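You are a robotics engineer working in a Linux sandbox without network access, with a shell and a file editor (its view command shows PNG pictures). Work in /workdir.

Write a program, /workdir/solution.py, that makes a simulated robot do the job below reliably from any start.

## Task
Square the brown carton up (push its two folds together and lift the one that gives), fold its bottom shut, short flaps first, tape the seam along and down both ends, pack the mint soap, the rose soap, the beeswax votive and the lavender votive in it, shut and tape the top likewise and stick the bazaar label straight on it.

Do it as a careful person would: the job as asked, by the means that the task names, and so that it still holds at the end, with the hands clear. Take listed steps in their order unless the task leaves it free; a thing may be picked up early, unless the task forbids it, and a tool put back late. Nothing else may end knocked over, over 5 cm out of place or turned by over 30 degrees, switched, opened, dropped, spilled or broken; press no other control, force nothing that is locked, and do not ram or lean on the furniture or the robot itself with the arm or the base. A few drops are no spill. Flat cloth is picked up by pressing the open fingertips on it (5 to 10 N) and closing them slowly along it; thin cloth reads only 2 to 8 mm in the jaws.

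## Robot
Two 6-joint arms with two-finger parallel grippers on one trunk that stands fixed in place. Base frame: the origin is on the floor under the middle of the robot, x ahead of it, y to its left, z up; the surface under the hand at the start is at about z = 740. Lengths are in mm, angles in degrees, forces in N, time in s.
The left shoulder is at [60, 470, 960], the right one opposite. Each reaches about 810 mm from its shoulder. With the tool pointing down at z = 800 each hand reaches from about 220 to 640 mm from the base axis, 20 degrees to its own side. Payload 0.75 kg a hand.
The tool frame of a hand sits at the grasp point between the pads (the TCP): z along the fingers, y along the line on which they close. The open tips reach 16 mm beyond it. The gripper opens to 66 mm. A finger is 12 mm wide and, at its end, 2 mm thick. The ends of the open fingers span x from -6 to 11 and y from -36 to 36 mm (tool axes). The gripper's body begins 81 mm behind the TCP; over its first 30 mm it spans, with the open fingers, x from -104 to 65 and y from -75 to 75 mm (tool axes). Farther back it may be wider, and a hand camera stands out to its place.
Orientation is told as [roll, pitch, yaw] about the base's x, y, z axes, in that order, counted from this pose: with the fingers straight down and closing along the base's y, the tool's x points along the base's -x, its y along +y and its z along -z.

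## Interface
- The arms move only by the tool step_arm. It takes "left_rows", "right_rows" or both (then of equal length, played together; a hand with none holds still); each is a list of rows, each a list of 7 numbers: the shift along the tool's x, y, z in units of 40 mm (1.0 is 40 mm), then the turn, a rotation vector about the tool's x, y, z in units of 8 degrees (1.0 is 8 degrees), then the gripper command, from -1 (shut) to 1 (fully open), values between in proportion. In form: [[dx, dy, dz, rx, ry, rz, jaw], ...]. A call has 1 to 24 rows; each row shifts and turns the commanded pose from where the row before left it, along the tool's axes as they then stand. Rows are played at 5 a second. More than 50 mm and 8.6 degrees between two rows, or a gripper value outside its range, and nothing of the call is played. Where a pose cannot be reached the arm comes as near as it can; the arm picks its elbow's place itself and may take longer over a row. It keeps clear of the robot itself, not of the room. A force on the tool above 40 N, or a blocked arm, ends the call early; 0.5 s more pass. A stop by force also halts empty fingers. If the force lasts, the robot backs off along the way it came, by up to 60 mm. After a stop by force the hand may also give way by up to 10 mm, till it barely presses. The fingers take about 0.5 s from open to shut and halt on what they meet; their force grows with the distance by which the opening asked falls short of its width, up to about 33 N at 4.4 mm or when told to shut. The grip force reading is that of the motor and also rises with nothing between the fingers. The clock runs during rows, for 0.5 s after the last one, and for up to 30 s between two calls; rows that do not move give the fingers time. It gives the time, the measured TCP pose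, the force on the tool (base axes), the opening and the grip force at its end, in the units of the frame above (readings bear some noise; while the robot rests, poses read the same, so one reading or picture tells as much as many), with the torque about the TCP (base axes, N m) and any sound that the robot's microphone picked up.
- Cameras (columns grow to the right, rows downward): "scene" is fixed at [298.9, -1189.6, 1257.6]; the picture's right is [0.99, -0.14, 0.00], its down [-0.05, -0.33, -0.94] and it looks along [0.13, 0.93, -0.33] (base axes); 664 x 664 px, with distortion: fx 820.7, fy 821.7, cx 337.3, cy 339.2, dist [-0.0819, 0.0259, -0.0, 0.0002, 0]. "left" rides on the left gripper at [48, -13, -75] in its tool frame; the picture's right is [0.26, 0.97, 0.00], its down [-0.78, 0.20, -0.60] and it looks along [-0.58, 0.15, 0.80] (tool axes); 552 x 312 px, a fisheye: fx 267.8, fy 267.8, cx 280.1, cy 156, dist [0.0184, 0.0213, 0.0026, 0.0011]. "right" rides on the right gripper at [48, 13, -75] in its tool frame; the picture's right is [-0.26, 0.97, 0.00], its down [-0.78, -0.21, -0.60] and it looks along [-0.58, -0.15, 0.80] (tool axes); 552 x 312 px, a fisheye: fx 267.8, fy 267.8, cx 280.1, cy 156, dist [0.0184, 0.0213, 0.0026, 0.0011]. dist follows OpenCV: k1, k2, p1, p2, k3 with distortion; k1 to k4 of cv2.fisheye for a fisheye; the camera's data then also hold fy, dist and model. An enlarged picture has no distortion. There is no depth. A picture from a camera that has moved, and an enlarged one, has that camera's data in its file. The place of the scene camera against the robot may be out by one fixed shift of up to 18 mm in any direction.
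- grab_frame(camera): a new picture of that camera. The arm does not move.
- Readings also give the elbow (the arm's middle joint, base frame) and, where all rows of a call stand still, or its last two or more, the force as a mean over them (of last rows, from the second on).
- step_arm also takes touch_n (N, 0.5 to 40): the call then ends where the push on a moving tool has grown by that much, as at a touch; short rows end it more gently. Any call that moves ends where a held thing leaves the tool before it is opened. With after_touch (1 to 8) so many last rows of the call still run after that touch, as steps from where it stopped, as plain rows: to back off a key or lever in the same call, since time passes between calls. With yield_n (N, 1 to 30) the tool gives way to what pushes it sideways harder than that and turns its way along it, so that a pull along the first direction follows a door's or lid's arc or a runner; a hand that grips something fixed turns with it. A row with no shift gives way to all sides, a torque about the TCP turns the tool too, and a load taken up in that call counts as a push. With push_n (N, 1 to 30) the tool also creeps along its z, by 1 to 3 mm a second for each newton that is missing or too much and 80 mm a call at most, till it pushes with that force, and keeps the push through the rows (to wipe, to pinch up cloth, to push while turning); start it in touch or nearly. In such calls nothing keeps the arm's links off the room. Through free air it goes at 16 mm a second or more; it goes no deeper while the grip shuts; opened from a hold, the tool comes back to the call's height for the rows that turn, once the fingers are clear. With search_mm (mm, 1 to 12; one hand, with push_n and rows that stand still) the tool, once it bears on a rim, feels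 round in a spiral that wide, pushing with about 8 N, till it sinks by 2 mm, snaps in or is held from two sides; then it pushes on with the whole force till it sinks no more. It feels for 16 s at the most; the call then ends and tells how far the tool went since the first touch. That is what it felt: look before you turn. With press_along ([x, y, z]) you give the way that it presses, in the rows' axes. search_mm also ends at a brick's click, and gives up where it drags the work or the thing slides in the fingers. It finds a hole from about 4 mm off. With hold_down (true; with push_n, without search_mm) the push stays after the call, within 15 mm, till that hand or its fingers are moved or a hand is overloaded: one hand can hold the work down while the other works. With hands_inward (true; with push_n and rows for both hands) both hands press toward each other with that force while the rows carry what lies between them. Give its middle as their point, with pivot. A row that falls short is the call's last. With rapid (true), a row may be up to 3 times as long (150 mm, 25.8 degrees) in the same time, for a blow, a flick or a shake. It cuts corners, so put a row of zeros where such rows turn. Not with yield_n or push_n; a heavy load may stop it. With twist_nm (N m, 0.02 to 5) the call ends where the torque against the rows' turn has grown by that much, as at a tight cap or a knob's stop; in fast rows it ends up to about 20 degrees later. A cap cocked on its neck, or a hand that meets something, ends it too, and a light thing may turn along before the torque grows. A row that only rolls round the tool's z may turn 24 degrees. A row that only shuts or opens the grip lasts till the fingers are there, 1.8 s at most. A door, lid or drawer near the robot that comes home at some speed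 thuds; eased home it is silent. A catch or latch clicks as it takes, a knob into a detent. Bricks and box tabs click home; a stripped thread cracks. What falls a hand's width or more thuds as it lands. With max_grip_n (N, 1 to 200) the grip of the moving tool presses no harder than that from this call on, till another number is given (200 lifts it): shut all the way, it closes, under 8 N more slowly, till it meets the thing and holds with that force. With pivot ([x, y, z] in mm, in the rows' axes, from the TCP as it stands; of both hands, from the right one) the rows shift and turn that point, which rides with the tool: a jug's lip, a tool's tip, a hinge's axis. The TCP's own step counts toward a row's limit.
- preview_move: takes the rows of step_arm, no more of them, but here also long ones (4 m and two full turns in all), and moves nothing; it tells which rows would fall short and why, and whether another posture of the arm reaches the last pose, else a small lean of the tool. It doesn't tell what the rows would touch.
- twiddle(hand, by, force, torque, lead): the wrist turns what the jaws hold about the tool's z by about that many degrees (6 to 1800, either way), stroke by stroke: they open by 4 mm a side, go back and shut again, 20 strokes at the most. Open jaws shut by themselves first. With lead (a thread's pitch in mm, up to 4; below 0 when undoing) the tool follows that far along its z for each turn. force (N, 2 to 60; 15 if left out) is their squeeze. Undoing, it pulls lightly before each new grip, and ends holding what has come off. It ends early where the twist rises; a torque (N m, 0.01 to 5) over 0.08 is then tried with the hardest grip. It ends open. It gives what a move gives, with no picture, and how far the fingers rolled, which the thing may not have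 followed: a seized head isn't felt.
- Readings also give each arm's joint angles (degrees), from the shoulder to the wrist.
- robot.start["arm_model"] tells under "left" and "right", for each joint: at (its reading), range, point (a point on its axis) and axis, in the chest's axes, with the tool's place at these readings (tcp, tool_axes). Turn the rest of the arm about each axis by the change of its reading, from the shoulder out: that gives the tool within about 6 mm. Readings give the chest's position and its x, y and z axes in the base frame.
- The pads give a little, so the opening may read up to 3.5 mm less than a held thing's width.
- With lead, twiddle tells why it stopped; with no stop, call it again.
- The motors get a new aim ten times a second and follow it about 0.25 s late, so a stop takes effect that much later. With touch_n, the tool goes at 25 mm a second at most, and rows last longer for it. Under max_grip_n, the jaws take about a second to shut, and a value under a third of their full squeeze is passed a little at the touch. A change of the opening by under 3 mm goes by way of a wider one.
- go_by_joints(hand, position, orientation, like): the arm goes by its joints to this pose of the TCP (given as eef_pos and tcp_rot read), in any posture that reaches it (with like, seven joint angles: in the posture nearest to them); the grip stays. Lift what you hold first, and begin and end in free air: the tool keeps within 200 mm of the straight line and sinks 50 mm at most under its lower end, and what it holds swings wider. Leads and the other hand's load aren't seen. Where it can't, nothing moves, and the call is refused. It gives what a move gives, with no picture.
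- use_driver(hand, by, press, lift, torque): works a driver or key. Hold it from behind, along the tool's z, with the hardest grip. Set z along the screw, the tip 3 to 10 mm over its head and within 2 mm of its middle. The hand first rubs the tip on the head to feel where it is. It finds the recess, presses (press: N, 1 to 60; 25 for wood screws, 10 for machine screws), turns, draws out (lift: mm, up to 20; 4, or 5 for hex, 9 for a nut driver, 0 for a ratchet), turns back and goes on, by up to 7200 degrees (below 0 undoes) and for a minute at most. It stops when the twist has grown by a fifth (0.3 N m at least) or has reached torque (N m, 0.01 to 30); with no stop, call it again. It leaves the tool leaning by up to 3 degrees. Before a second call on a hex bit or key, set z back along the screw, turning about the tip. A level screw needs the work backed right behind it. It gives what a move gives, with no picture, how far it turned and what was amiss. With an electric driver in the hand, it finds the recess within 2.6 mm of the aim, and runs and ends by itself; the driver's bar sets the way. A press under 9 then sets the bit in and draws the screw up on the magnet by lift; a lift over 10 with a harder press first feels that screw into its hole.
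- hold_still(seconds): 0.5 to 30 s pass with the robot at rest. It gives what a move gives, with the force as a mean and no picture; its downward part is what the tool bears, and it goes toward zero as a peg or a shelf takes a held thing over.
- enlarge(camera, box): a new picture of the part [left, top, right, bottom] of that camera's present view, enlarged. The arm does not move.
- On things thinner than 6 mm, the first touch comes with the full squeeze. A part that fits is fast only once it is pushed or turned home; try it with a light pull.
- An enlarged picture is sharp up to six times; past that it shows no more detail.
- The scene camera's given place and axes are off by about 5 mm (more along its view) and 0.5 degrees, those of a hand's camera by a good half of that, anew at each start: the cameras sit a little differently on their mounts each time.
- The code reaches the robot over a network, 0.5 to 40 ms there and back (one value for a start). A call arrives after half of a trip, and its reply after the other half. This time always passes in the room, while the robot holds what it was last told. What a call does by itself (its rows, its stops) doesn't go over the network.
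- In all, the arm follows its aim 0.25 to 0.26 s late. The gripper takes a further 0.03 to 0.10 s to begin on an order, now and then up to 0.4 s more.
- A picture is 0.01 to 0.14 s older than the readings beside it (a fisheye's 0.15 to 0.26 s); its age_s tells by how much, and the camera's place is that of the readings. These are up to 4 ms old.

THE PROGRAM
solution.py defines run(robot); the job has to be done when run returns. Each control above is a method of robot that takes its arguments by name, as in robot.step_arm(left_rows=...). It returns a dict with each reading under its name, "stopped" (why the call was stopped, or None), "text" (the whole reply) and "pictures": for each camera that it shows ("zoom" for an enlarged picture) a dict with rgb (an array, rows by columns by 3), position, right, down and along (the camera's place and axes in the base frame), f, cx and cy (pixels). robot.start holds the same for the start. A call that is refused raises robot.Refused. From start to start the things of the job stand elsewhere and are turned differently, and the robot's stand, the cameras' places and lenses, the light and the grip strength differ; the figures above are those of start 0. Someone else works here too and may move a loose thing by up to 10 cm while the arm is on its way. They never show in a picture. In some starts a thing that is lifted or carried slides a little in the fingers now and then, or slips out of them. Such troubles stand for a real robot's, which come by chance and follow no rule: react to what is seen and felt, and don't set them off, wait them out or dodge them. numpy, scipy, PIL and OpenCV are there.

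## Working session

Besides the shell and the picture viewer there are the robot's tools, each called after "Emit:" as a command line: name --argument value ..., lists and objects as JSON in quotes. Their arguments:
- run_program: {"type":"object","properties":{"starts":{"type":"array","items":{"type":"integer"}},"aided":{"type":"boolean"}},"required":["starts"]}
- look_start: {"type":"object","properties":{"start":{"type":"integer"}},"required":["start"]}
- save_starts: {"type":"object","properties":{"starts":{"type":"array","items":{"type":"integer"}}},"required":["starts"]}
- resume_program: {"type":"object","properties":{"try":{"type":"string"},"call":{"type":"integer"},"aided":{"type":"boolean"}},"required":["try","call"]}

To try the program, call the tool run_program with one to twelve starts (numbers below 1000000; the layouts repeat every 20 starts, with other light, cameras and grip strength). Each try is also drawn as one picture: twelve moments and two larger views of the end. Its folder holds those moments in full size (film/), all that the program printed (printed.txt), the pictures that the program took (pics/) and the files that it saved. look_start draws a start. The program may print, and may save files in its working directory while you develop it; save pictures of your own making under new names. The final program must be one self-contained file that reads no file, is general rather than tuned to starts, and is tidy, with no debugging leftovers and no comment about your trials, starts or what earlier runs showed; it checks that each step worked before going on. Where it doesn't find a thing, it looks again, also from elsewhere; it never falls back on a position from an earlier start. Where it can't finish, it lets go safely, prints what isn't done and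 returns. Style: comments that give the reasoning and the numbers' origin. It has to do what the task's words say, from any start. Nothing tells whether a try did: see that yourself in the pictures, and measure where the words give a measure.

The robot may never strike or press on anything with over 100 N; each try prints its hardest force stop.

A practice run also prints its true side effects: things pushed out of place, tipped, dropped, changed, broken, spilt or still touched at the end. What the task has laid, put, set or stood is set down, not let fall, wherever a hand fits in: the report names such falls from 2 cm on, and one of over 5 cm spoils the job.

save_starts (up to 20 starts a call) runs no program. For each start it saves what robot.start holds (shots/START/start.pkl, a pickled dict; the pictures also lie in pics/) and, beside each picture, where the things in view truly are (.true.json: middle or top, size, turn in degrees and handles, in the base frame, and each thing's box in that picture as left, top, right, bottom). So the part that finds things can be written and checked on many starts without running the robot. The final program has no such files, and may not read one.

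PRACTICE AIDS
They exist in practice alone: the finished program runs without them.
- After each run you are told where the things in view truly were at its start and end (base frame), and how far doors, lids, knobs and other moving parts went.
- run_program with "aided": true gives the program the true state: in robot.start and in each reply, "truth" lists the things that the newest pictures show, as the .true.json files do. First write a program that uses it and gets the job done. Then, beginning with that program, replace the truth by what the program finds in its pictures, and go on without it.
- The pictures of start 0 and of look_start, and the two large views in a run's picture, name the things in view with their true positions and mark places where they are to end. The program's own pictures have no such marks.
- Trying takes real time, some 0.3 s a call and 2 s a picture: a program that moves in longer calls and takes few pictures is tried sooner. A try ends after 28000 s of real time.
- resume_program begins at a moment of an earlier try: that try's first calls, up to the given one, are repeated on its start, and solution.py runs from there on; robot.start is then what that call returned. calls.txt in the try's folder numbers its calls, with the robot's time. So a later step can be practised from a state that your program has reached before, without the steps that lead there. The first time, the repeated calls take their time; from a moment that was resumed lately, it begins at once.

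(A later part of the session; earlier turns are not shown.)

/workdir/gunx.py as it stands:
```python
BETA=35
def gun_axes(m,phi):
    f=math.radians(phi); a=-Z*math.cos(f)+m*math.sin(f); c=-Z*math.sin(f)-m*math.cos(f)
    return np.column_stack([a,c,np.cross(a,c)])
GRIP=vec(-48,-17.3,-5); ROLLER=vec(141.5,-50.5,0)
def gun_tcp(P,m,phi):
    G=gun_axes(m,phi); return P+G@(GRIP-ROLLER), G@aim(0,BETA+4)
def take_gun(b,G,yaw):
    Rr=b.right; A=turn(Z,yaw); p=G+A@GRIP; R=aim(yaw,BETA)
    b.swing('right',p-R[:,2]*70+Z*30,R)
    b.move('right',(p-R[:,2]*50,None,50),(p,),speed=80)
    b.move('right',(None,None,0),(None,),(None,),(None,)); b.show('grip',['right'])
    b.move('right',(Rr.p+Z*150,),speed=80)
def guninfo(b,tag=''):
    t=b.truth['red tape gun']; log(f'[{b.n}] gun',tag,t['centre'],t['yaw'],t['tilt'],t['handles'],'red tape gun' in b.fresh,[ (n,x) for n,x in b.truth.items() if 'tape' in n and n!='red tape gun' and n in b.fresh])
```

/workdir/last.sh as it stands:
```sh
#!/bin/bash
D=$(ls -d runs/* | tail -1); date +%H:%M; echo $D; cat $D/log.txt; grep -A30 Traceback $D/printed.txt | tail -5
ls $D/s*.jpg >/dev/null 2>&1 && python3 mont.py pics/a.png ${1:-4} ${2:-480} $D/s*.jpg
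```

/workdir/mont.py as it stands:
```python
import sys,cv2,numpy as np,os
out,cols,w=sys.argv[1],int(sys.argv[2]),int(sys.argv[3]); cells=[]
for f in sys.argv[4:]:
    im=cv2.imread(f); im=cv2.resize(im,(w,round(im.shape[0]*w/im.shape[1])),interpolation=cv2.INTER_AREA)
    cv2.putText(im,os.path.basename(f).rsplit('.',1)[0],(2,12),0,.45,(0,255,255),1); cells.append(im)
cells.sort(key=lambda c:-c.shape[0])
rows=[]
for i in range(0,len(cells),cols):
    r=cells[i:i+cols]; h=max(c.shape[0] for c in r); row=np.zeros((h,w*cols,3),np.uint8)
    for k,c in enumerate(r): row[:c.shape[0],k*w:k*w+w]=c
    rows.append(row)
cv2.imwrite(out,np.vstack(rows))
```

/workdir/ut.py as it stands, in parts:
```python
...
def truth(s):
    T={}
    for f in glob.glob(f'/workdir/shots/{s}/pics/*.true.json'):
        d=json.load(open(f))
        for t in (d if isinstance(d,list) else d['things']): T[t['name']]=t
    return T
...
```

```bash
cd /workdir && ./last.sh 4 360
```

```text
18:29
runs/024_start13
[4] 50 r p=[ 514.8 -186.2  884.2] e=[0. 0. 0.] F=[12.3  1.8  8.9] o=22.8 q=[ 13  48  68  60  84 105]
[5] gun  [499.0, -193.0, 839.0] 177.0 92 [[546.0, -196.0, 922.0]] True []
[6] up r p=[ 485.4 -187.7  905.7] e=[ -9.4  -1.5 -23.5] F=[15.   4.7 -9.5] o=21.9 q=[ 14  41  76  58  83 102]
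[7] gun  [475.0, -195.0, 858.0] -179.0 91 [[512.0, -195.0, 945.0]] True []
[10] 50 r p=[ 412.1 -179.7  940. ] e=[0. 0. 0.] F=[ 5.7  0.8 10.6] o=24.0 q=[ 24   9 123  85  39  33]
[11] gun  [459.0, -187.0, 910.0] 2.0 91 [[394.0, -188.0, 978.0]] True []
[12] up r p=[ 384.5 -182.2  960.9] e=[ -7.6  -2.5 -24.1] F=[ 5.4  2.2 -9.7] o=21.6 q=[ 25   2 124  75  39  51]
[13] gun  [422.0, -190.0, 922.0] 2.0 91 [[373.0, -191.0, 1003.0]] True []
[16] 50 r p=[ 462.5 -353.   925.6] e=[0. 0. 0.] F=[ 9.7 -0.4  8.8] o=22.2 q=[ -6  23 101  53  79  71]
[17] gun  [470.0, -360.0, 877.0] 177.0 90 [[476.0, -361.0, 972.0]] True []
[18] up r p=[ 435.7 -356.7  956.9] e=[ -6.8  -3.7 -13.7] F=[10.8 -0.1 -7.9] o=21.6 q=[ -6  16 104  51  81  70]
[19] gun  [447.0, -364.0, 908.0] -179.0 90 [[447.0, -364.0, 1003.0]] True []
[22] 50 r p=[ 371.4 -179.4  856.5] e=[0. 0. 0.] F=[4.8 0.8 4. ] o=22.2 q=[ 35  28 144 161  70 -70]
[23] gun  [440.0, -196.0, 857.0] -4.0 90 [[346.0, -190.0, 871.0]] True []
[24] up r p=[ 346.4 -181.9  889. ] e=[ -5.   -2.5 -12.5] F=[  5.4   3.1 -15.6] o=22.2 q=[ 38  16 149 163  61 -65]
[25] gun  [414.0, -198.0, 884.0] -4.0 91 [[322.0, -192.0, 906.0]] True []
```

View /workdir/pics/a.png

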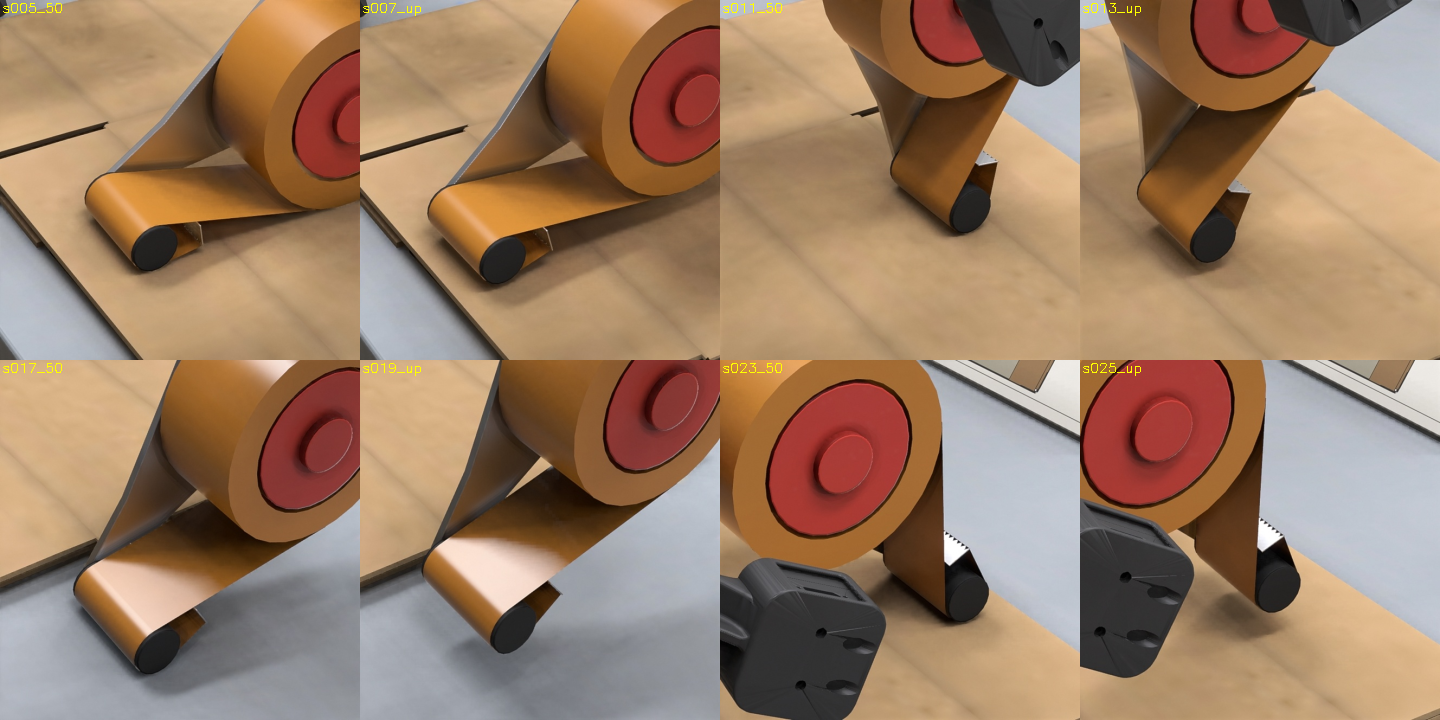

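```bash
cd /workdir; ls; cat mk.sh last.sh; wc -l src/*.py gunx.py
```

```text
__pycache__
an.py
dry.py
exp.py
gunx.py
last.sh
lay.py
mk.sh
mont.py
pics
runs
shots
solution.py
src
start0
ut.py
#!/bin/bash
cat src/kin.py src/cam.py src/mot.py src/dev.py "$@" > solution.py; python3 -m py_compile solution.py && echo ok
#!/bin/bash
D=$(ls -d runs/* | tail -1); date +%H:%M; echo $D; cat $D/log.txt; grep -A30 Traceback $D/printed.txt | tail -5
ls $D/s*.jpg >/dev/null 2>&1 && python3 mont.py pics/a.png ${1:-4} ${2:-480} $D/s*.jpg
   43 src/cam.py
   58 src/dev.py
   75 src/dev0.py
  105 src/kin.py
  224 src/mot.py
   15 gunx.py
  520 total
```

```bash
cd /workdir; cat src/kin.py src/cam.py src/mot.py
```

```text
import math
import re
import numpy as np
import cv2
from scipy.spatial.transform import Rotation as Rot

X, Y, Z = np.eye(3)
DOWN = np.diag([-1.0, 1.0, -1.0])      # the tool's axes at roll = pitch = yaw = 0
SIDE = {"left": 1.0, "right": -1.0}


def vec(*a):
    return np.array(a, float)


def unit(v):
    v = np.asarray(v, float)
    return v / np.linalg.norm(v)


def turn(axis, deg):
    return Rot.from_rotvec(unit(axis) * math.radians(deg)).as_matrix()


def rotvec(R):
    return np.degrees(Rot.from_matrix(R).as_rotvec())


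def from_rotvec(v):
    return Rot.from_rotvec(np.radians(v)).as_matrix()


def from_rpy(rpy):
    return Rot.from_euler("xyz", rpy, degrees=True).as_matrix() @ DOWN


def to_rpy(R):
    return Rot.from_matrix(R @ DOWN).as_euler("xyz", degrees=True)


def heading(deg):
    return vec(math.cos(math.radians(deg)), math.sin(math.radians(deg)), 0)


def azimuth(v):
    return math.degrees(math.atan2(v[1], v[0]))


def wrap(deg, period=360.0):
    return (deg + period / 2) % period - period / 2


def aim(az, lean, roll=0.0):
    """Tool axes with the fingers leaning from straight down toward azimuth az, then rolled."""
    return turn(Z, az) @ turn(Y, -lean) @ DOWN @ turn(Z, roll)


def axes(z, y):
    """Tool axes from the fingers' direction and, as near as can be, the closing line."""
    z = unit(z)
    y = unit(y - z * np.dot(y, z))
    return np.column_stack([np.cross(y, z), y, z])


# Link lengths and joint ranges as arm_model gives them.
UPPER, UPPER_BEND, FORE, HAND = math.hypot(60, 300), math.degrees(math.atan2(60, 300)), 300.0, 199.8
Q_LOW, Q_HIGH = vec(-175, -104, 2, -175, -105, -175), vec(175, 70, 178, 175, 126, 175)


def shoulder(hand):
    return vec(60, 470 * SIDE[hand], 960)


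def links(hand, q):
    """Points on, and directions of, the six joint axes; and the tool's pose."""
    s = -SIDE[hand]
    R1 = turn(Z, s * q[0])
    R2 = R1 @ turn(Y, q[1])
    elbow = shoulder(hand) + R2 @ vec(60, 0, 300)
    R3 = R2 @ turn(Y, q[2] - 90)
    wrist = elbow + R3 @ X * FORE
    R4 = R3 @ turn(X, s * q[3])
    R5 = R4 @ turn(Y, q[4])
    R = R5 @ turn(X, s * q[5]) @ turn(Y, -90) @ DOWN
    points = np.array([shoulder(hand), shoulder(hand), elbow, wrist, wrist, wrist])
    dirs = np.array([s * Z, R1 @ Y, R1 @ Y, s * R3 @ X, R4 @ Y, s * R5 @ X])
    return points, dirs, wrist + R[:, 2] * HAND, R


def postures(hand, p, R):
    """Joint angles (elbow up, both ways of the wrist) for a tool pose; none if out of reach."""
    s = -SIDE[hand]
    w = p - R[:, 2] * HAND - shoulder(hand)
    d = np.linalg.norm(w)
    if not 60 < d < UPPER + FORE:
        return []
    rise = math.degrees(math.atan2(w[2], math.hypot(w[0], w[1])))
    at_shoulder = math.degrees(math.acos((UPPER ** 2 + d * d - FORE ** 2) / (2 * UPPER * d)))
    at_elbow = math.degrees(math.acos((UPPER ** 2 + FORE ** 2 - d * d) / (2 * UPPER * FORE)))
    q1, q2, q3 = azimuth(w), 90 - rise - at_shoulder - UPPER_BEND, 180 - at_elbow + UPPER_BEND
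    M = (turn(Z, q1) @ turn(Y, q2 + q3 - 90)).T @ R @ DOWN @ turn(Y, 90)
    b = math.degrees(math.acos(np.clip(M[0, 0], -1, 1)))
    a, c = math.degrees(math.atan2(M[1, 0], -M[2, 0])), math.degrees(math.atan2(M[0, 1], M[0, 2]))
    return [vec(s * q1, q2, q3, s * a, b, s * c),
            vec(s * q1, q2, q3, s * wrap(a + 180), -b, s * wrap(c + 180))]


class View:
    """A picture with its camera: turns points of the base frame into pixels and pixels into rays."""

    def __init__(self, pic):
        self.rgb = np.ascontiguousarray(pic["rgb"])
        self.p = np.array(pic["position"], float)
        u, _, vt = np.linalg.svd(np.column_stack([pic["right"], pic["down"], pic["along"]]))
        self.R = u @ vt
        self.f = vec(pic["f"], pic.get("fy") or pic["f"])
        self.c = vec(pic["cx"], pic["cy"])
        self.model = pic.get("model")
        self.k = np.array(pic["dist"], float) if self.model else np.zeros(5)

    def _bend(self, a):
        k, a2 = self.k, a * a
        if self.model == "fisheye":
            return a * (1 + a2 * (k[0] + a2 * (k[1] + a2 * (k[2] + a2 * k[3]))))
        return a * (1 + a2 * (k[0] + a2 * (k[1] + a2 * k[4])))

    def pixels(self, points):
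        c = (np.asarray(points, float) - self.p) @ self.R
        r = np.maximum(np.hypot(c[..., 0], c[..., 1]), 1e-9)
        if self.model == "fisheye":
            a = np.minimum(np.arctan2(r, c[..., 2]), 1.5)
        else:
            a = np.minimum(r / np.maximum(c[..., 2], 1e-6), 1.2 if self.model else 50)
        return c[..., :2] * (self._bend(a) / r)[..., None] * self.f + self.c

    def rays(self, pixels):
        m = (np.asarray(pixels, float) - self.c) / self.f
        r = np.maximum(np.hypot(m[..., 0], m[..., 1]), 1e-9)
        a = r.copy()
        for _ in range(8):
            a -= (self._bend(a) - r) * 1e-4 / (self._bend(a + 1e-4) - self._bend(a))
        if self.model != "fisheye":
            a = np.arctan(a)
        return np.concatenate([m * (np.sin(a) / r)[..., None], np.cos(a)[..., None]], -1) @ self.R.T

    def on_level(self, pixels, z):
        d = self.rays(pixels)
        return self.p + d * ((z - self.p[2]) / np.minimum(d[..., 2], -1e-3))[..., None]


class Trouble(Exception):
    """A step that cannot go on; the message tells what was seen or felt."""


# Half the dead band of each joint in degrees: how far friction lets it trail its command.
DEAD_BAND = vec(0.14, 0.62, 0.4, 0.2, 0.22, 0.2)
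SAG = vec(0, -0.8, -0.42, 0, 0, 0)      # and what the arm's own weight adds to that
STIFF = vec(72, 330, 280, 40, 80, 20)      # each joint's stiffness, N m a radian
ROW_MM, ROW_DEG = 36.0, 6.2          # a row's limits (50 mm, 8.6 degrees), less room for that lead
OPEN, SHUT = 66.0, 0.0


def nearest_posture(hand, p, R, q):
    found = [a for a in postures(hand, p, R) if np.all(a > Q_LOW + 1) and np.all(a < Q_HIGH - 1)]
    return min(found, key=lambda a: np.abs(a - q).sum()) if found else None


class Arm:
    """What one arm was last told: the wanted pose, and the command that leads it by the friction."""

    def __init__(self, hand, reply):
        self.hand = hand
        self.bias = SAG.copy()
        self.push = np.zeros(3)
        self.jaw = min(OPEN, reply[hand + "_opening"])
        self.read(reply)
        self.restart(*self.neutral())

    def neutral(self):
        """The command that would hold the tool where it stands."""
        q = nearest_posture(self.hand, self.at, self.axes, self.joints)
        return links(self.hand, (self.joints if q is None else q) + self.bias)[2:]

    def read(self, reply):
        h = self.hand
        self.at, self.axes = np.array(reply[h + "_eef_pos"], float), from_rpy(reply[h + "_tcp_rot"])
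        self.joints = np.delete(np.array(reply[h + "_joint angles"], float), 2)
        self.force = np.array(reply.get(h + "_mean force", reply[h + "_wrist_force"]), float)
        self.opening = reply[h + "_opening"]

    def restart(self, p, R):
        """The command is known to be this pose; what is wanted is where the tool stands."""
        self.sent = (np.array(p, float), R)
        self.p, self.R, self.q = self.at.copy(), self.axes.copy(), self.joints.copy()
        q = nearest_posture(self.hand, *self.sent, self.joints)
        self.lead = np.zeros(6) if q is None else np.clip((q - self.joints - self.bias) / DEAD_BAND, -1, 1)

    def resync(self):
        """After a move through free air: the command must be the one that leaves the tool here."""
        q = nearest_posture(self.hand, self.at, self.axes, self.joints)
        self.sent = links(self.hand, (self.joints if q is None else q) + self.bias + self.lead * DEAD_BAND)[2:]

    def plan(self, way, speed, spin):
        """Straight legs through the waypoints (p, R, jaw), each of which may be None, as rows."""
        p0, R0, jaw, rows = self.p, self.R, self.jaw, []
        for w in way:
            p, R, j = (*w, None, None)[:3]
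            p, R = p0 if p is None else np.array(p, float), R0 if R is None else R
            jaw = jaw if j is None else j
            v = rotvec(R0.T @ R)
            n = max(1, math.ceil(np.linalg.norm(p - p0) / min(ROW_MM, speed / 5) - 1e-6),
                    math.ceil(np.linalg.norm(v) / min(ROW_DEG, spin / 5) - 1e-6))
            rows += [(p0 + (p - p0) * k / n, R0 @ from_rotvec(v * k / n), jaw) for k in range(1, n + 1)]
            p0, R0 = p, R
        return rows

    def glide(self, goal, jaw, speed, spin):
        """Rows that turn all joints evenly to a posture, which also passes the wrist's dead point."""
        poses = [links(self.hand, self.q + (goal - self.q) * t)[2:] for t in np.linspace(0, 1, 41)]
        cost = [max(np.linalg.norm(b[0] - a[0]) / min(ROW_MM, speed / 5),
                    np.linalg.norm(rotvec(a[1].T @ b[1])) / min(ROW_DEG, spin / 5),
                    np.abs(goal - self.q).max() / 40 / 12, 1e-6) for a, b in zip(poses, poses[1:])]
        total = np.concatenate([[0], np.cumsum(cost)])
        ts = np.interp(np.linspace(0, total[-1], math.ceil(total[-1]) + 1)[1:], total, np.linspace(0, 1, 41))
        return [(*links(self.hand, q)[2:], jaw, q) for q in (self.q + (goal - self.q) * t for t in ts)]

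    def commands(self, rows):
        """Each wanted pose with the command for it, or Trouble where the arm cannot follow."""
        q0, lead, out = self.q, self.lead, []
        for p, R, jaw, *known in rows:
            q = known[0] if known else nearest_posture(self.hand, p, R, q0)
            if q is None or np.abs(q - q0).max() > 45:
                raise Trouble(f"the {self.hand} arm cannot reach {np.round(p)} that way")
            lead = np.clip(lead + (q - q0) / 0.12, -1, 1)
            points, dirs = links(self.hand, q)[:2]
            load = np.degrees(np.cross(dirs, p - points) @ self.push / 1000 / STIFF)
            out.append(dict(p=p, R=R, q=q, jaw=jaw, lead=lead,
                            sent=links(self.hand, q + self.bias + lead * DEAD_BAND + load)[2:]))
            q0 = q
        return out

    def rows(self, steps):
        (p0, R0), out = self.sent, []
        for s in steps:
            p, R = s["sent"]
            shift, spin = R0.T @ (p - p0), rotvec(R0.T @ R)
            shift *= min(1, 49.5 / max(np.linalg.norm(shift), 1e-9))
            spin *= min(1, 8.5 / max(np.linalg.norm(spin), 1e-9))
            p0, R0 = s["sent"] = p0 + R0 @ shift, R0 @ from_rotvec(spin)
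            out.append([float(a) for a in (*shift / 40, *spin / 8, np.clip(s["jaw"] / 33 - 1, -1, 1))])
        return out

    def played(self, steps, stop):
        last = steps[-1]
        if not stop:
            self.p, self.R, self.q, self.lead, self.sent = (last[k] for k in ("p", "R", "q", "lead", "sent"))
            self.jaw = last["jaw"]
            return
        row = re.search(r"row (\d+)", stop)
        k = min(int(row.group(1)), len(steps)) - 1 if row else len(steps) - 1
        self.jaw = steps[k]["jaw"]
        if "measured one" in stop:
            return self.restart(*self.neutral())
        (p0, R0), (p1, R1) = self.sent if k == 0 else steps[k - 1]["sent"], steps[k]["sent"]
        d = p1 - p0
        t = np.dot(self.neutral()[0] - p0, d) / np.dot(d, d) if np.dot(d, d) > 0.01 else 1.0
        self.restart(p0 + d * t, R0 @ from_rotvec(rotvec(R0.T @ R1) * np.clip(t, 0, 1)))


class Body:
    """The robot's calls, with both arms' poses kept in the base frame."""

    def __init__(self, robot):
        self.robot = robot
        self.arms = {h: Arm(h, robot.start) for h in SIDE}
        self.left, self.right = self.arms["left"], self.arms["right"]

    def call(self, name, **arguments):
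        reply = getattr(self.robot, name)(**arguments)
        if "left_eef_pos" in reply:
            for arm in self.arms.values():
                arm.read(reply)
        return reply

    def play(self, rows, **options):
        """Plays wanted poses, row by row, for one hand or both. Returns why it stopped, if it did."""
        n = max(map(len, rows.values()))
        steps = {h: self.arms[h].commands(r + r[-1:] * (n - len(r))) for h, r in rows.items()}
        for i in range(0, n, 24):
            part = {h: s[i:i + 24] for h, s in steps.items()}
            lists = {h + "_rows": self.arms[h].rows(s) for h, s in part.items()}
            stop = self.call("step_arm", **lists, **options)["stopped"]
            for h, s in part.items():
                self.arms[h].played(s, stop)
            if stop:
                return stop
        return None

    def move(self, hand, *way, speed=150.0, spin=31.0, **options):
        return self.play({hand: self.arms[hand].plan(way, speed, spin)}, **options)

    def move_both(self, left, right, speed=150.0, spin=31.0, **options):
        return self.play({"left": self.left.plan(left, speed, spin),
                          "right": self.right.plan(right, speed, spin)}, **options)

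    def go(self, hand, p, R, jaw=None, like=None, speed=180.0, spin=31.0):
        arm = self.arms[hand]
        q = nearest_posture(hand, np.array(p, float), R, arm.q if like is None else like)
        if q is None:
            raise Trouble(f"the {hand} arm cannot reach {np.round(p)}")
        return self.play({hand: arm.glide(q, arm.jaw if jaw is None else jaw, speed, spin)})

    def swing(self, hand, p, R, like=None):
        """Goes by the joints, which also makes the command known exactly."""
        arm = self.arms[hand]
        q = nearest_posture(hand, np.array(p, float), R, arm.q if like is None else like)
        if q is None:
            raise Trouble(f"the {hand} arm cannot reach {np.round(p)}")
        stop = self.call("go_by_joints", hand=hand, position=[float(a) for a in p],
                         orientation=[float(a) for a in to_rpy(R)],
                         like=[float(a) for a in np.insert(q, 2, 0)])["stopped"]
        if stop:
            arm.restart(*arm.neutral())
        else:
            arm.restart(p, R)
            arm.p, arm.R, arm.q = np.array(p, float), R, q
        return stop

    def settle(self, *hands, within=1.5):
        """In free air: takes out what is left between the wanted pose and the readings."""
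        for _ in range(3):
            rows = {}
            for arm in (self.arms[h] for h in hands):
                if np.linalg.norm(arm.p - arm.at) > within:
                    error = arm.q - arm.joints
                    off = np.abs(error) > 0.12
                    # Only a joint that was pulled the right way and fell short shows a lasting load.
                    arm.bias += np.where(off & (arm.lead * error > 0), np.clip(error, -1, 1), 0)
                    arm.lead = np.where(off, np.sign(error), arm.lead)
                    rows[arm.hand] = [(arm.p, arm.R, arm.jaw)]
            if not rows:
                return
            self.play(rows)

    def feel(self, ways, reach, step=3.0, lag=3.5):
        """Steps each hand along its way till it is held up; returns the hands that were.

        Friction makes the force reading jump by 10 N in free air, so a touch is told by the tool
        falling behind its command instead. A hand that touches is left pressing by about lag mm.
        """
        going, held, free = dict(ways), set(), {h: [] for h in ways}
        for _ in range(math.ceil(reach / step)):
            before = {h: self.arms[h].at.copy() for h in going}
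            if self.play({h: [(self.arms[h].p + d * step, self.arms[h].R, self.arms[h].jaw)]
                          for h, d in going.items()}):
                return held | set(going)
            for h, d in list(going.items()):
                arm = self.arms[h]
                behind = np.dot(arm.p - arm.at, d)
                if np.dot(arm.at - before[h], d) > 0.45 * step:
                    free[h].append(behind)
                elif behind > lag + np.median(free[h][-3:] or [7.0]):
                    held.add(h)
                    del going[h]
            if not going:
                break
        return held

    def look(self, camera="scene", box=None):
        if box is None:
            return View(self.call("grab_frame", camera=camera)["pictures"][camera])
        return View(self.call("enlarge", camera=camera, box=[int(a) for a in box])["pictures"]["zoom"])
```

```bash
cd /workdir; cat src/dev.py gunx.py; cat ut.py; cat dry.py; ls runs; ls runs/024_start13
```

```text
import pickle
np.set_printoptions(suppress=True, linewidth=200, precision=1)
LOG = open('log.txt', 'w')
def log(*a): print(*a, file=LOG, flush=True)
class Dev(Body):
    def __init__(s, robot):
        s.n = 0; s.truth = {}; s.r = robot.start; s.fresh=set()
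        for t in robot.start.get('truth') or []: s.truth[t['name']] = t
        s.scene = View(robot.start['pictures']['scene']) if 'scene' in robot.start.get('pictures', {}) else None
        super().__init__(robot)
        for h,a in s.arms.items():
            if robot.start[h+'_gripper_force']>5 and a.opening<60: a.jaw=0
    def call(s, name, **k):
        s.n += 1
        r = super().call(name, **k)
        if 'left_eef_pos' in r: s.r = r
        pickle.dump((s.n,name,k,{a:x for a,x in r.items() if a not in('pictures','arm_model')}),REC); REC.flush()
        if r.get('pictures'): s.fresh=set(t['name'] for t in r.get('truth') or [])
        for t in r.get('truth') or []: s.truth[t['name']] = t
        if r.get('stopped'): log(f'  [{s.n}] STOP', r['stopped'][:75], s.left.at if 'left_rows' in k else '', s.right.at if 'right_rows' in k else '')
        for l in r['text'].split('\n'):
            if any(w in l for w in ('sound', 'heard', 'microphone', 'short')): log(f'  [{s.n}]', l[:200])
        return r
    def feel(s, ways, *a, **k):
        s.trace = {h: [] for h in ways}; s.ways = ways
        r = super().feel(ways, *a, **k)
        for h in ways: log(f'[{s.n}] feel', h, h in r, s.arms[h].at, 'lag', np.array(s.trace[h]), 'F', s.arms[h].force)
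        s.trace = None
        return r
    trace = None
    def play(s, rows, **k):
        r = super().play(rows, **k)
        if s.trace:
            for h in rows:
                if h in s.trace: s.trace[h].append(np.dot(s.arms[h].p - s.arms[h].at, s.ways[h]))
        return r
    def show(s, tag='', hands=SIDE):
        for h in hands:
            a = s.arms[h]
            log(f"[{s.n}] {tag} {h[0]} p={a.at} e={a.at - a.p} F={a.force} o={a.opening} q={a.joints.round(0).astype(int)}")
    def snap(s, name, centre=None, half=230, cam='scene'):
        if cam == 'scene' and centre is not None:
            if s.scene is None: s.scene = s.look()
            c = s.scene.pixels(centre); r = s.scene.f[0] * half / np.linalg.norm(s.scene.p - centre)
            r = min(r, 331); c = np.clip(c, r, 663 - r)
            v = s.look('scene', [c[0] - r, c[1] - r, c[0] + r, c[1] + r])
        else:
            v = s.look(cam)
        cv2.imwrite(f's{s.n:03d}_{name}.jpg', v.rgb[..., ::-1])
        return v
    def carton(s, tag=''):
        c = s.truth.get('brown carton')
        short = lambda n: ''.join(w[0] for w in n.split()[2:])
        log(f'[{s.n}] {tag}', ' '.join(f"{short(n)}={t['now']:.0f}" for n, t in sorted(s.truth.items()) if 'now' in t and n in s.fresh),
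            (c['centre'], c['yaw'], c['tilt']) if c and 'brown carton' in s.fresh else '')
REC=open('rec.pkl','wb')
BETA=35
def gun_axes(m,phi):
    f=math.radians(phi); a=-Z*math.cos(f)+m*math.sin(f); c=-Z*math.sin(f)-m*math.cos(f)
    return np.column_stack([a,c,np.cross(a,c)])
GRIP=vec(-48,-17.3,-5); ROLLER=vec(141.5,-50.5,0)
def gun_tcp(P,m,phi):
    G=gun_axes(m,phi); return P+G@(GRIP-ROLLER), G@aim(0,BETA+4)
def take_gun(b,G,yaw):
    Rr=b.right; A=turn(Z,yaw); p=G+A@GRIP; R=aim(yaw,BETA)
    b.swing('right',p-R[:,2]*70+Z*30,R)
    b.move('right',(p-R[:,2]*50,None,50),(p,),speed=80)
    b.move('right',(None,None,0),(None,),(None,),(None,)); b.show('grip',['right'])
    b.move('right',(Rr.p+Z*150,),speed=80)
def guninfo(b,tag=''):
    t=b.truth['red tape gun']; log(f'[{b.n}] gun',tag,t['centre'],t['yaw'],t['tilt'],t['handles'],'red tape gun' in b.fresh,[ (n,x) for n,x in b.truth.items() if 'tape' in n and n!='red tape gun' and n in b.fresh])
import json,glob,pickle,sys,numpy as np,cv2
exec(open('/workdir/src/kin.py').read()); exec(open('/workdir/src/cam.py').read())
np.set_printoptions(suppress=True,linewidth=200,precision=1)
def load(stem):
    d=json.load(open(stem+'.json')); d['rgb']=cv2.imread(stem+'.png')[...,::-1]; return View(d)
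def truth(s):
    T={}
    for f in glob.glob(f'/workdir/shots/{s}/pics/*.true.json'):
        d=json.load(open(f))
        for t in (d if isinstance(d,list) else d['things']): T[t['name']]=t
    return T
def rectify(v,O,a,b,ra,rb,k):
    jj,ii=np.meshgrid(np.arange(ra[0],ra[1],1/k),np.arange(rb[1],rb[0],-1/k))
    px=v.pixels(O+jj[...,None]*a+ii[...,None]*b).astype(np.float32)
    return cv2.remap(np.ascontiguousarray(v.rgb[...,::-1]),px[...,0],px[...,1],cv2.INTER_CUBIC)
def records(run):
    f=open(glob.glob(f'/workdir/runs/{run}*')[-1]+'/rec.pkl','rb')
    while True:
        try: yield pickle.load(f)
        except EOFError: return
def torques(r,h):
    q=np.delete(np.array(r[h+'_joint angles']),2); pts,dirs,p,R=links(h,q)
    return q,np.cross(dirs,p-pts)@np.array(r[h+'_wrist_force'])/1000+dirs@np.array(r[h+'_torque'])
"""dry.py START: runs solution.py on a kinematic mock (no contacts) to catch reach errors."""
import sys,os,pickle,runpy,numpy as np
from ut import *
s=int(sys.argv[1]); st=pickle.load(open(f'/workdir/shots/{s}/start.pkl','rb')); st['truth']=list(truth(s).values())
st['truth'].append(dict(name='red tape gun',centre=[504,-451,769],yaw=10,tilt=0,handles=[]))
os.makedirs('/tmp/dry',exist_ok=True); os.chdir('/tmp/dry')
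G=runpy.run_path('/workdir/solution.py'); G=G['run'].__globals__
class Mock:
    class Refused(Exception): pass
    def __init__(m):
        m.start=st; m.t=0; m.n=0
        m.q={h:np.delete(np.array(st[h+'_joint angles']),2) for h in SIDE}
        m.c={h:links(h,m.q[h]+G['SAG'])[2:] for h in SIDE}; m.j={h:66 for h in SIDE}
    def reply(m,**k):
        r=dict(st); r['pictures']={}; r['text']=''; r['stopped']=None; r['t']=m.t; m.n+=1
        for h in SIDE:
            p,R=links(h,m.q[h])[2:]
            r[h+'_eef_pos']=p; r[h+'_tcp_rot']=to_rpy(R); r[h+'_joint angles']=np.insert(m.q[h],2,0); r[h+'_opening']=m.j[h]
        r.update(k); return r
    def step_arm(m,**k):
        for h in SIDE:
            for row in k.get(h+'_rows',[]):
                p,R=m.c[h]; m.c[h]=p+R@np.array(row[:3])*40,R@from_rotvec(np.array(row[3:6])*8); m.j[h]=(row[6]+1)*33
                q=G['nearest_posture'](h,*m.c[h],m.q[h])
                if q is not None: m.q[h]=q-G['SAG']
        m.t+=.5+.2*len(k.get('left_rows') or k.get('right_rows')); return m.reply()
    def go_by_joints(m,hand,position,orientation,like):
        m.c[hand]=np.array(position),from_rpy(orientation); m.q[hand]=np.delete(like,2); m.t+=3; return m.reply()
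    def grab_frame(m,camera): return m.reply(pictures={camera:st['pictures'][camera]})
    def enlarge(m,camera,box): return m.reply(pictures={'zoom':st['pictures'][camera]})
    def hold_still(m,seconds): return m.reply()
def feel(self,ways,reach,*a,**k):
    self.play({h:self.arms[h].plan([(self.arms[h].p+d*reach*.5,)],100,30) for h,d in ways.items()}); return set(ways)
G['Body'].feel=feel
m=Mock(); G['run'](m); print('dry ok',m.n,'calls',round(m.t),'s')
002_start0
003_start0
004_start0
005_start0
006_start0
007_start0
008_start2
008_start3
009_start0
010_start0
011_start0
012_start0
013_start0
014_start18
015_start13
016_start13
017_start13
018_start13
019_start13
020_start13
021_start13
022_start13
023_start13
024_start13
calls.txt
film
film.png
log.txt
pics
printed.txt
rec.pkl
s005_50.jpg
s007_up.jpg
s011_50.jpg
s013_up.jpg
s017_50.jpg
s019_up.jpg
s023_50.jpg
s025_up.jpg
solution.py
```

View /workdir/start0/pics/000_scene.png

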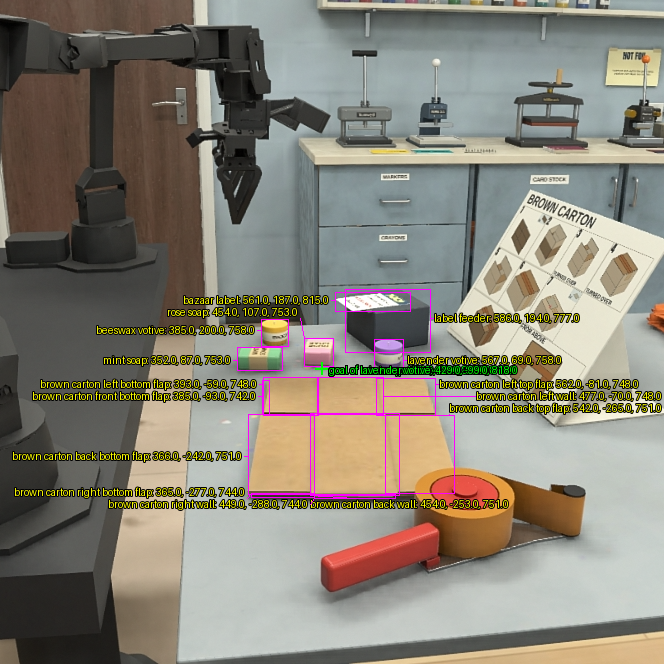

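```bash
cd /workdir; cat exp.py; cat runs/024_start13/log.txt; cat runs/024_start13/printed.txt | head -40; python3 -c "
from ut import *
for k,v in truth(0).items(): print(k,{a:b for a,b in v.items() if a not in('name','box')})
"; ls pics
```

```text
def run(robot):
    b=Dev(robot); L,Rr=b.left,b.right
    Rr.bias+=vec(0,-.35,-.2,0,0,0); Rr.restart(*Rr.neutral())
    m=heading(180)
    b.scene=b.look()
    def see(tag,P):
        b.show(tag,['right']); b.snap(tag,P+Z*20,90); guninfo(b)
    def press(f,*way,**k):
        b.move('right',*way,speed=20,push_n=f,press_along=[float(a) for a in Rr.R.T@-Z],**k)
        Rr.restart(*Rr.neutral())
    for phi,f,P in((34,8,vec(410,-190,764)),(-20,16,vec(480,-190,764)),(10,8,vec(430,-360,752)),(-65,5,vec(560,-190,764))):
        b.move('right',(Rr.p+Z*20,),gun_tcp(P+Z*35,m,phi),gun_tcp(P+Z*10,m,phi))
        press(f,*[(None,)]*20); 
        press(f,(Rr.p+m*40,)); see('50',P+m*20)
        b.move('right',(Rr.p+m*20+Z*45,),speed=40); Rr.resync(); see('up',P+m*20)
[4] 50 r p=[ 514.8 -186.2  884.2] e=[0. 0. 0.] F=[12.3  1.8  8.9] o=22.8 q=[ 13  48  68  60  84 105]
[5] gun  [499.0, -193.0, 839.0] 177.0 92 [[546.0, -196.0, 922.0]] True []
[6] up r p=[ 485.4 -187.7  905.7] e=[ -9.4  -1.5 -23.5] F=[15.   4.7 -9.5] o=21.9 q=[ 14  41  76  58  83 102]
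[7] gun  [475.0, -195.0, 858.0] -179.0 91 [[512.0, -195.0, 945.0]] True []
[10] 50 r p=[ 412.1 -179.7  940. ] e=[0. 0. 0.] F=[ 5.7  0.8 10.6] o=24.0 q=[ 24   9 123  85  39  33]
[11] gun  [459.0, -187.0, 910.0] 2.0 91 [[394.0, -188.0, 978.0]] True []
[12] up r p=[ 384.5 -182.2  960.9] e=[ -7.6  -2.5 -24.1] F=[ 5.4  2.2 -9.7] o=21.6 q=[ 25   2 124  75  39  51]
[13] gun  [422.0, -190.0, 922.0] 2.0 91 [[373.0, -191.0, 1003.0]] True []
[16] 50 r p=[ 462.5 -353.   925.6] e=[0. 0. 0.] F=[ 9.7 -0.4  8.8] o=22.2 q=[ -6  23 101  53  79  71]
[17] gun  [470.0, -360.0, 877.0] 177.0 90 [[476.0, -361.0, 972.0]] True []
[18] up r p=[ 435.7 -356.7  956.9] e=[ -6.8  -3.7 -13.7] F=[10.8 -0.1 -7.9] o=21.6 q=[ -6  16 104  51  81  70]
[19] gun  [447.0, -364.0, 908.0] -179.0 90 [[447.0, -364.0, 1003.0]] True []
[22] 50 r p=[ 371.4 -179.4  856.5] e=[0. 0. 0.] F=[4.8 0.8 4. ] o=22.2 q=[ 35  28 144 161  70 -70]
[23] gun  [440.0, -196.0, 857.0] -4.0 90 [[346.0, -190.0, 871.0]] True []
[24] up r p=[ 346.4 -181.9  889. ] e=[ -5.   -2.5 -12.5] F=[  5.4   3.1 -15.6] o=22.2 q=[ 38  16 149 163  61 -65]
[25] gun  [414.0, -198.0, 884.0] -4.0 91 [[322.0, -192.0, 906.0]] True []
mint soap {'centre': [352.0, 87.0, 753.0], 'size': [46.0, 70.0, 26.0], 'yaw': 80.0, 'tilt': 0, 'foot_top_z': [740.0, 766.0]}
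brown carton inside {'top': [429.0, -99.0, 818.0], 'size': [208.0, 138.0], 'yaw': -97.0}
rose soap {'centre': [454.0, 107.0, 753.0], 'size': [46.0, 70.0, 26.0], 'yaw': 168.0, 'tilt': 0, 'foot_top_z': [740.0, 766.0]}
beeswax votive {'centre': [385.0, 200.0, 758.0], 'size': [48.0, 48.0, 36.0], 'yaw': 64.0, 'tilt': 0, 'foot_top_z': [740.0, 776.0]}
lavender votive {'centre': [567.0, 69.0, 758.0], 'size': [48.0, 48.0, 36.0], 'yaw': 111.0, 'tilt': 0, 'foot_top_z': [740.0, 776.0]}
bazaar label {'centre': [561.0, 187.0, 815.0], 'size': [76.0, 114.0, 0.0], 'yaw': -75.0, 'tilt': 0, 'foot_top_z': [814.0, 816.0]}
brown carton back bottom flap {'centre': [366.0, -242.0, 751.0], 'handles': [[331.0, -273.0, 751.0]], 'moves': 'turns', 'axis': [-0.13, -0.99, 0.0], 'pivot': [403.0, -247.0, 751.0], 'now': 0.0, 'shut_open': [90.0, 0.0]}
brown carton front bottom flap {'centre': [385.0, -93.0, 742.0], 'handles': [[360.0, -54.0, 742.0]], 'moves': 'turns', 'axis': [0.13, 0.99, 0.0], 'pivot': [423.0, -98.0, 742.0], 'now': 0.0, 'shut_open': [90.0, 0.0]}
brown carton left bottom flap {'centre': [393.0, -59.0, 748.0], 'handles': [[360.0, -79.0, 749.0]], 'moves': 'turns', 'axis': [-0.13, -0.99, 0.03], 'pivot': [431.0, -64.0, 748.0], 'now': 0.0, 'shut_open': [90.0, 0.0]}
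brown carton right bottom flap {'centre': [365.0, -277.0, 744.0], 'handles': [[338.0, -250.0, 744.0]], 'moves': 'turns', 'axis': [0.13, 0.99, -0.03], 'pivot': [403.0, -282.0, 744.0], 'now': -0.0, 'shut_open': [90.0, 0.0]}
brown carton back wall {'centre': [454.0, -253.0, 751.0], 'moves': 'turns', 'axis': [-0.99, 0.13, 0.0], 'pivot': [440.0, -362.0, 749.0], 'now': 178.0, 'shut_open': [90.0, 0.0]}
brown carton left wall {'centre': [477.0, -70.0, 748.0], 'moves': 'turns', 'axis': [-0.99, 0.13, 0.0], 'pivot': [468.0, -144.0, 749.0], 'now': 2.0, 'shut_open': [90.0, 0.0]}
brown carton right wall {'centre': [449.0, -288.0, 744.0], 'moves': 'turns', 'axis': [-0.99, 0.13, 0.0], 'pivot': [459.0, -214.0, 743.0], 'now': 2.0, 'shut_open': [90.0, 0.0]}
label feeder {'centre': [586.0, 194.0, 777.0], 'size': [120.0, 118.0, 75.0], 'yaw': -75.0, 'tilt': 0, 'foot_top_z': [740.0, 815.0]}
brown carton back top flap {'centre': [542.0, -265.0, 751.0], 'handles': [[571.0, -268.0, 751.0]], 'moves': 'turns', 'axis': [0.13, 0.99, 0.0], 'pivot': [504.0, -260.0, 751.0], 'now': 0.0, 'shut_open': [90.0, 0.0]}
brown carton left top flap {'centre': [562.0, -81.0, 748.0], 'handles': [[591.0, -84.0, 748.0]], 'moves': 'turns', 'axis': [0.13, 0.99, -0.03], 'pivot': [524.0, -76.0, 748.0], 'now': 0.0, 'shut_open': [90.0, 0.0]}
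a.png
b.png
m0.png
m12.png
m18.png
m6.png
```

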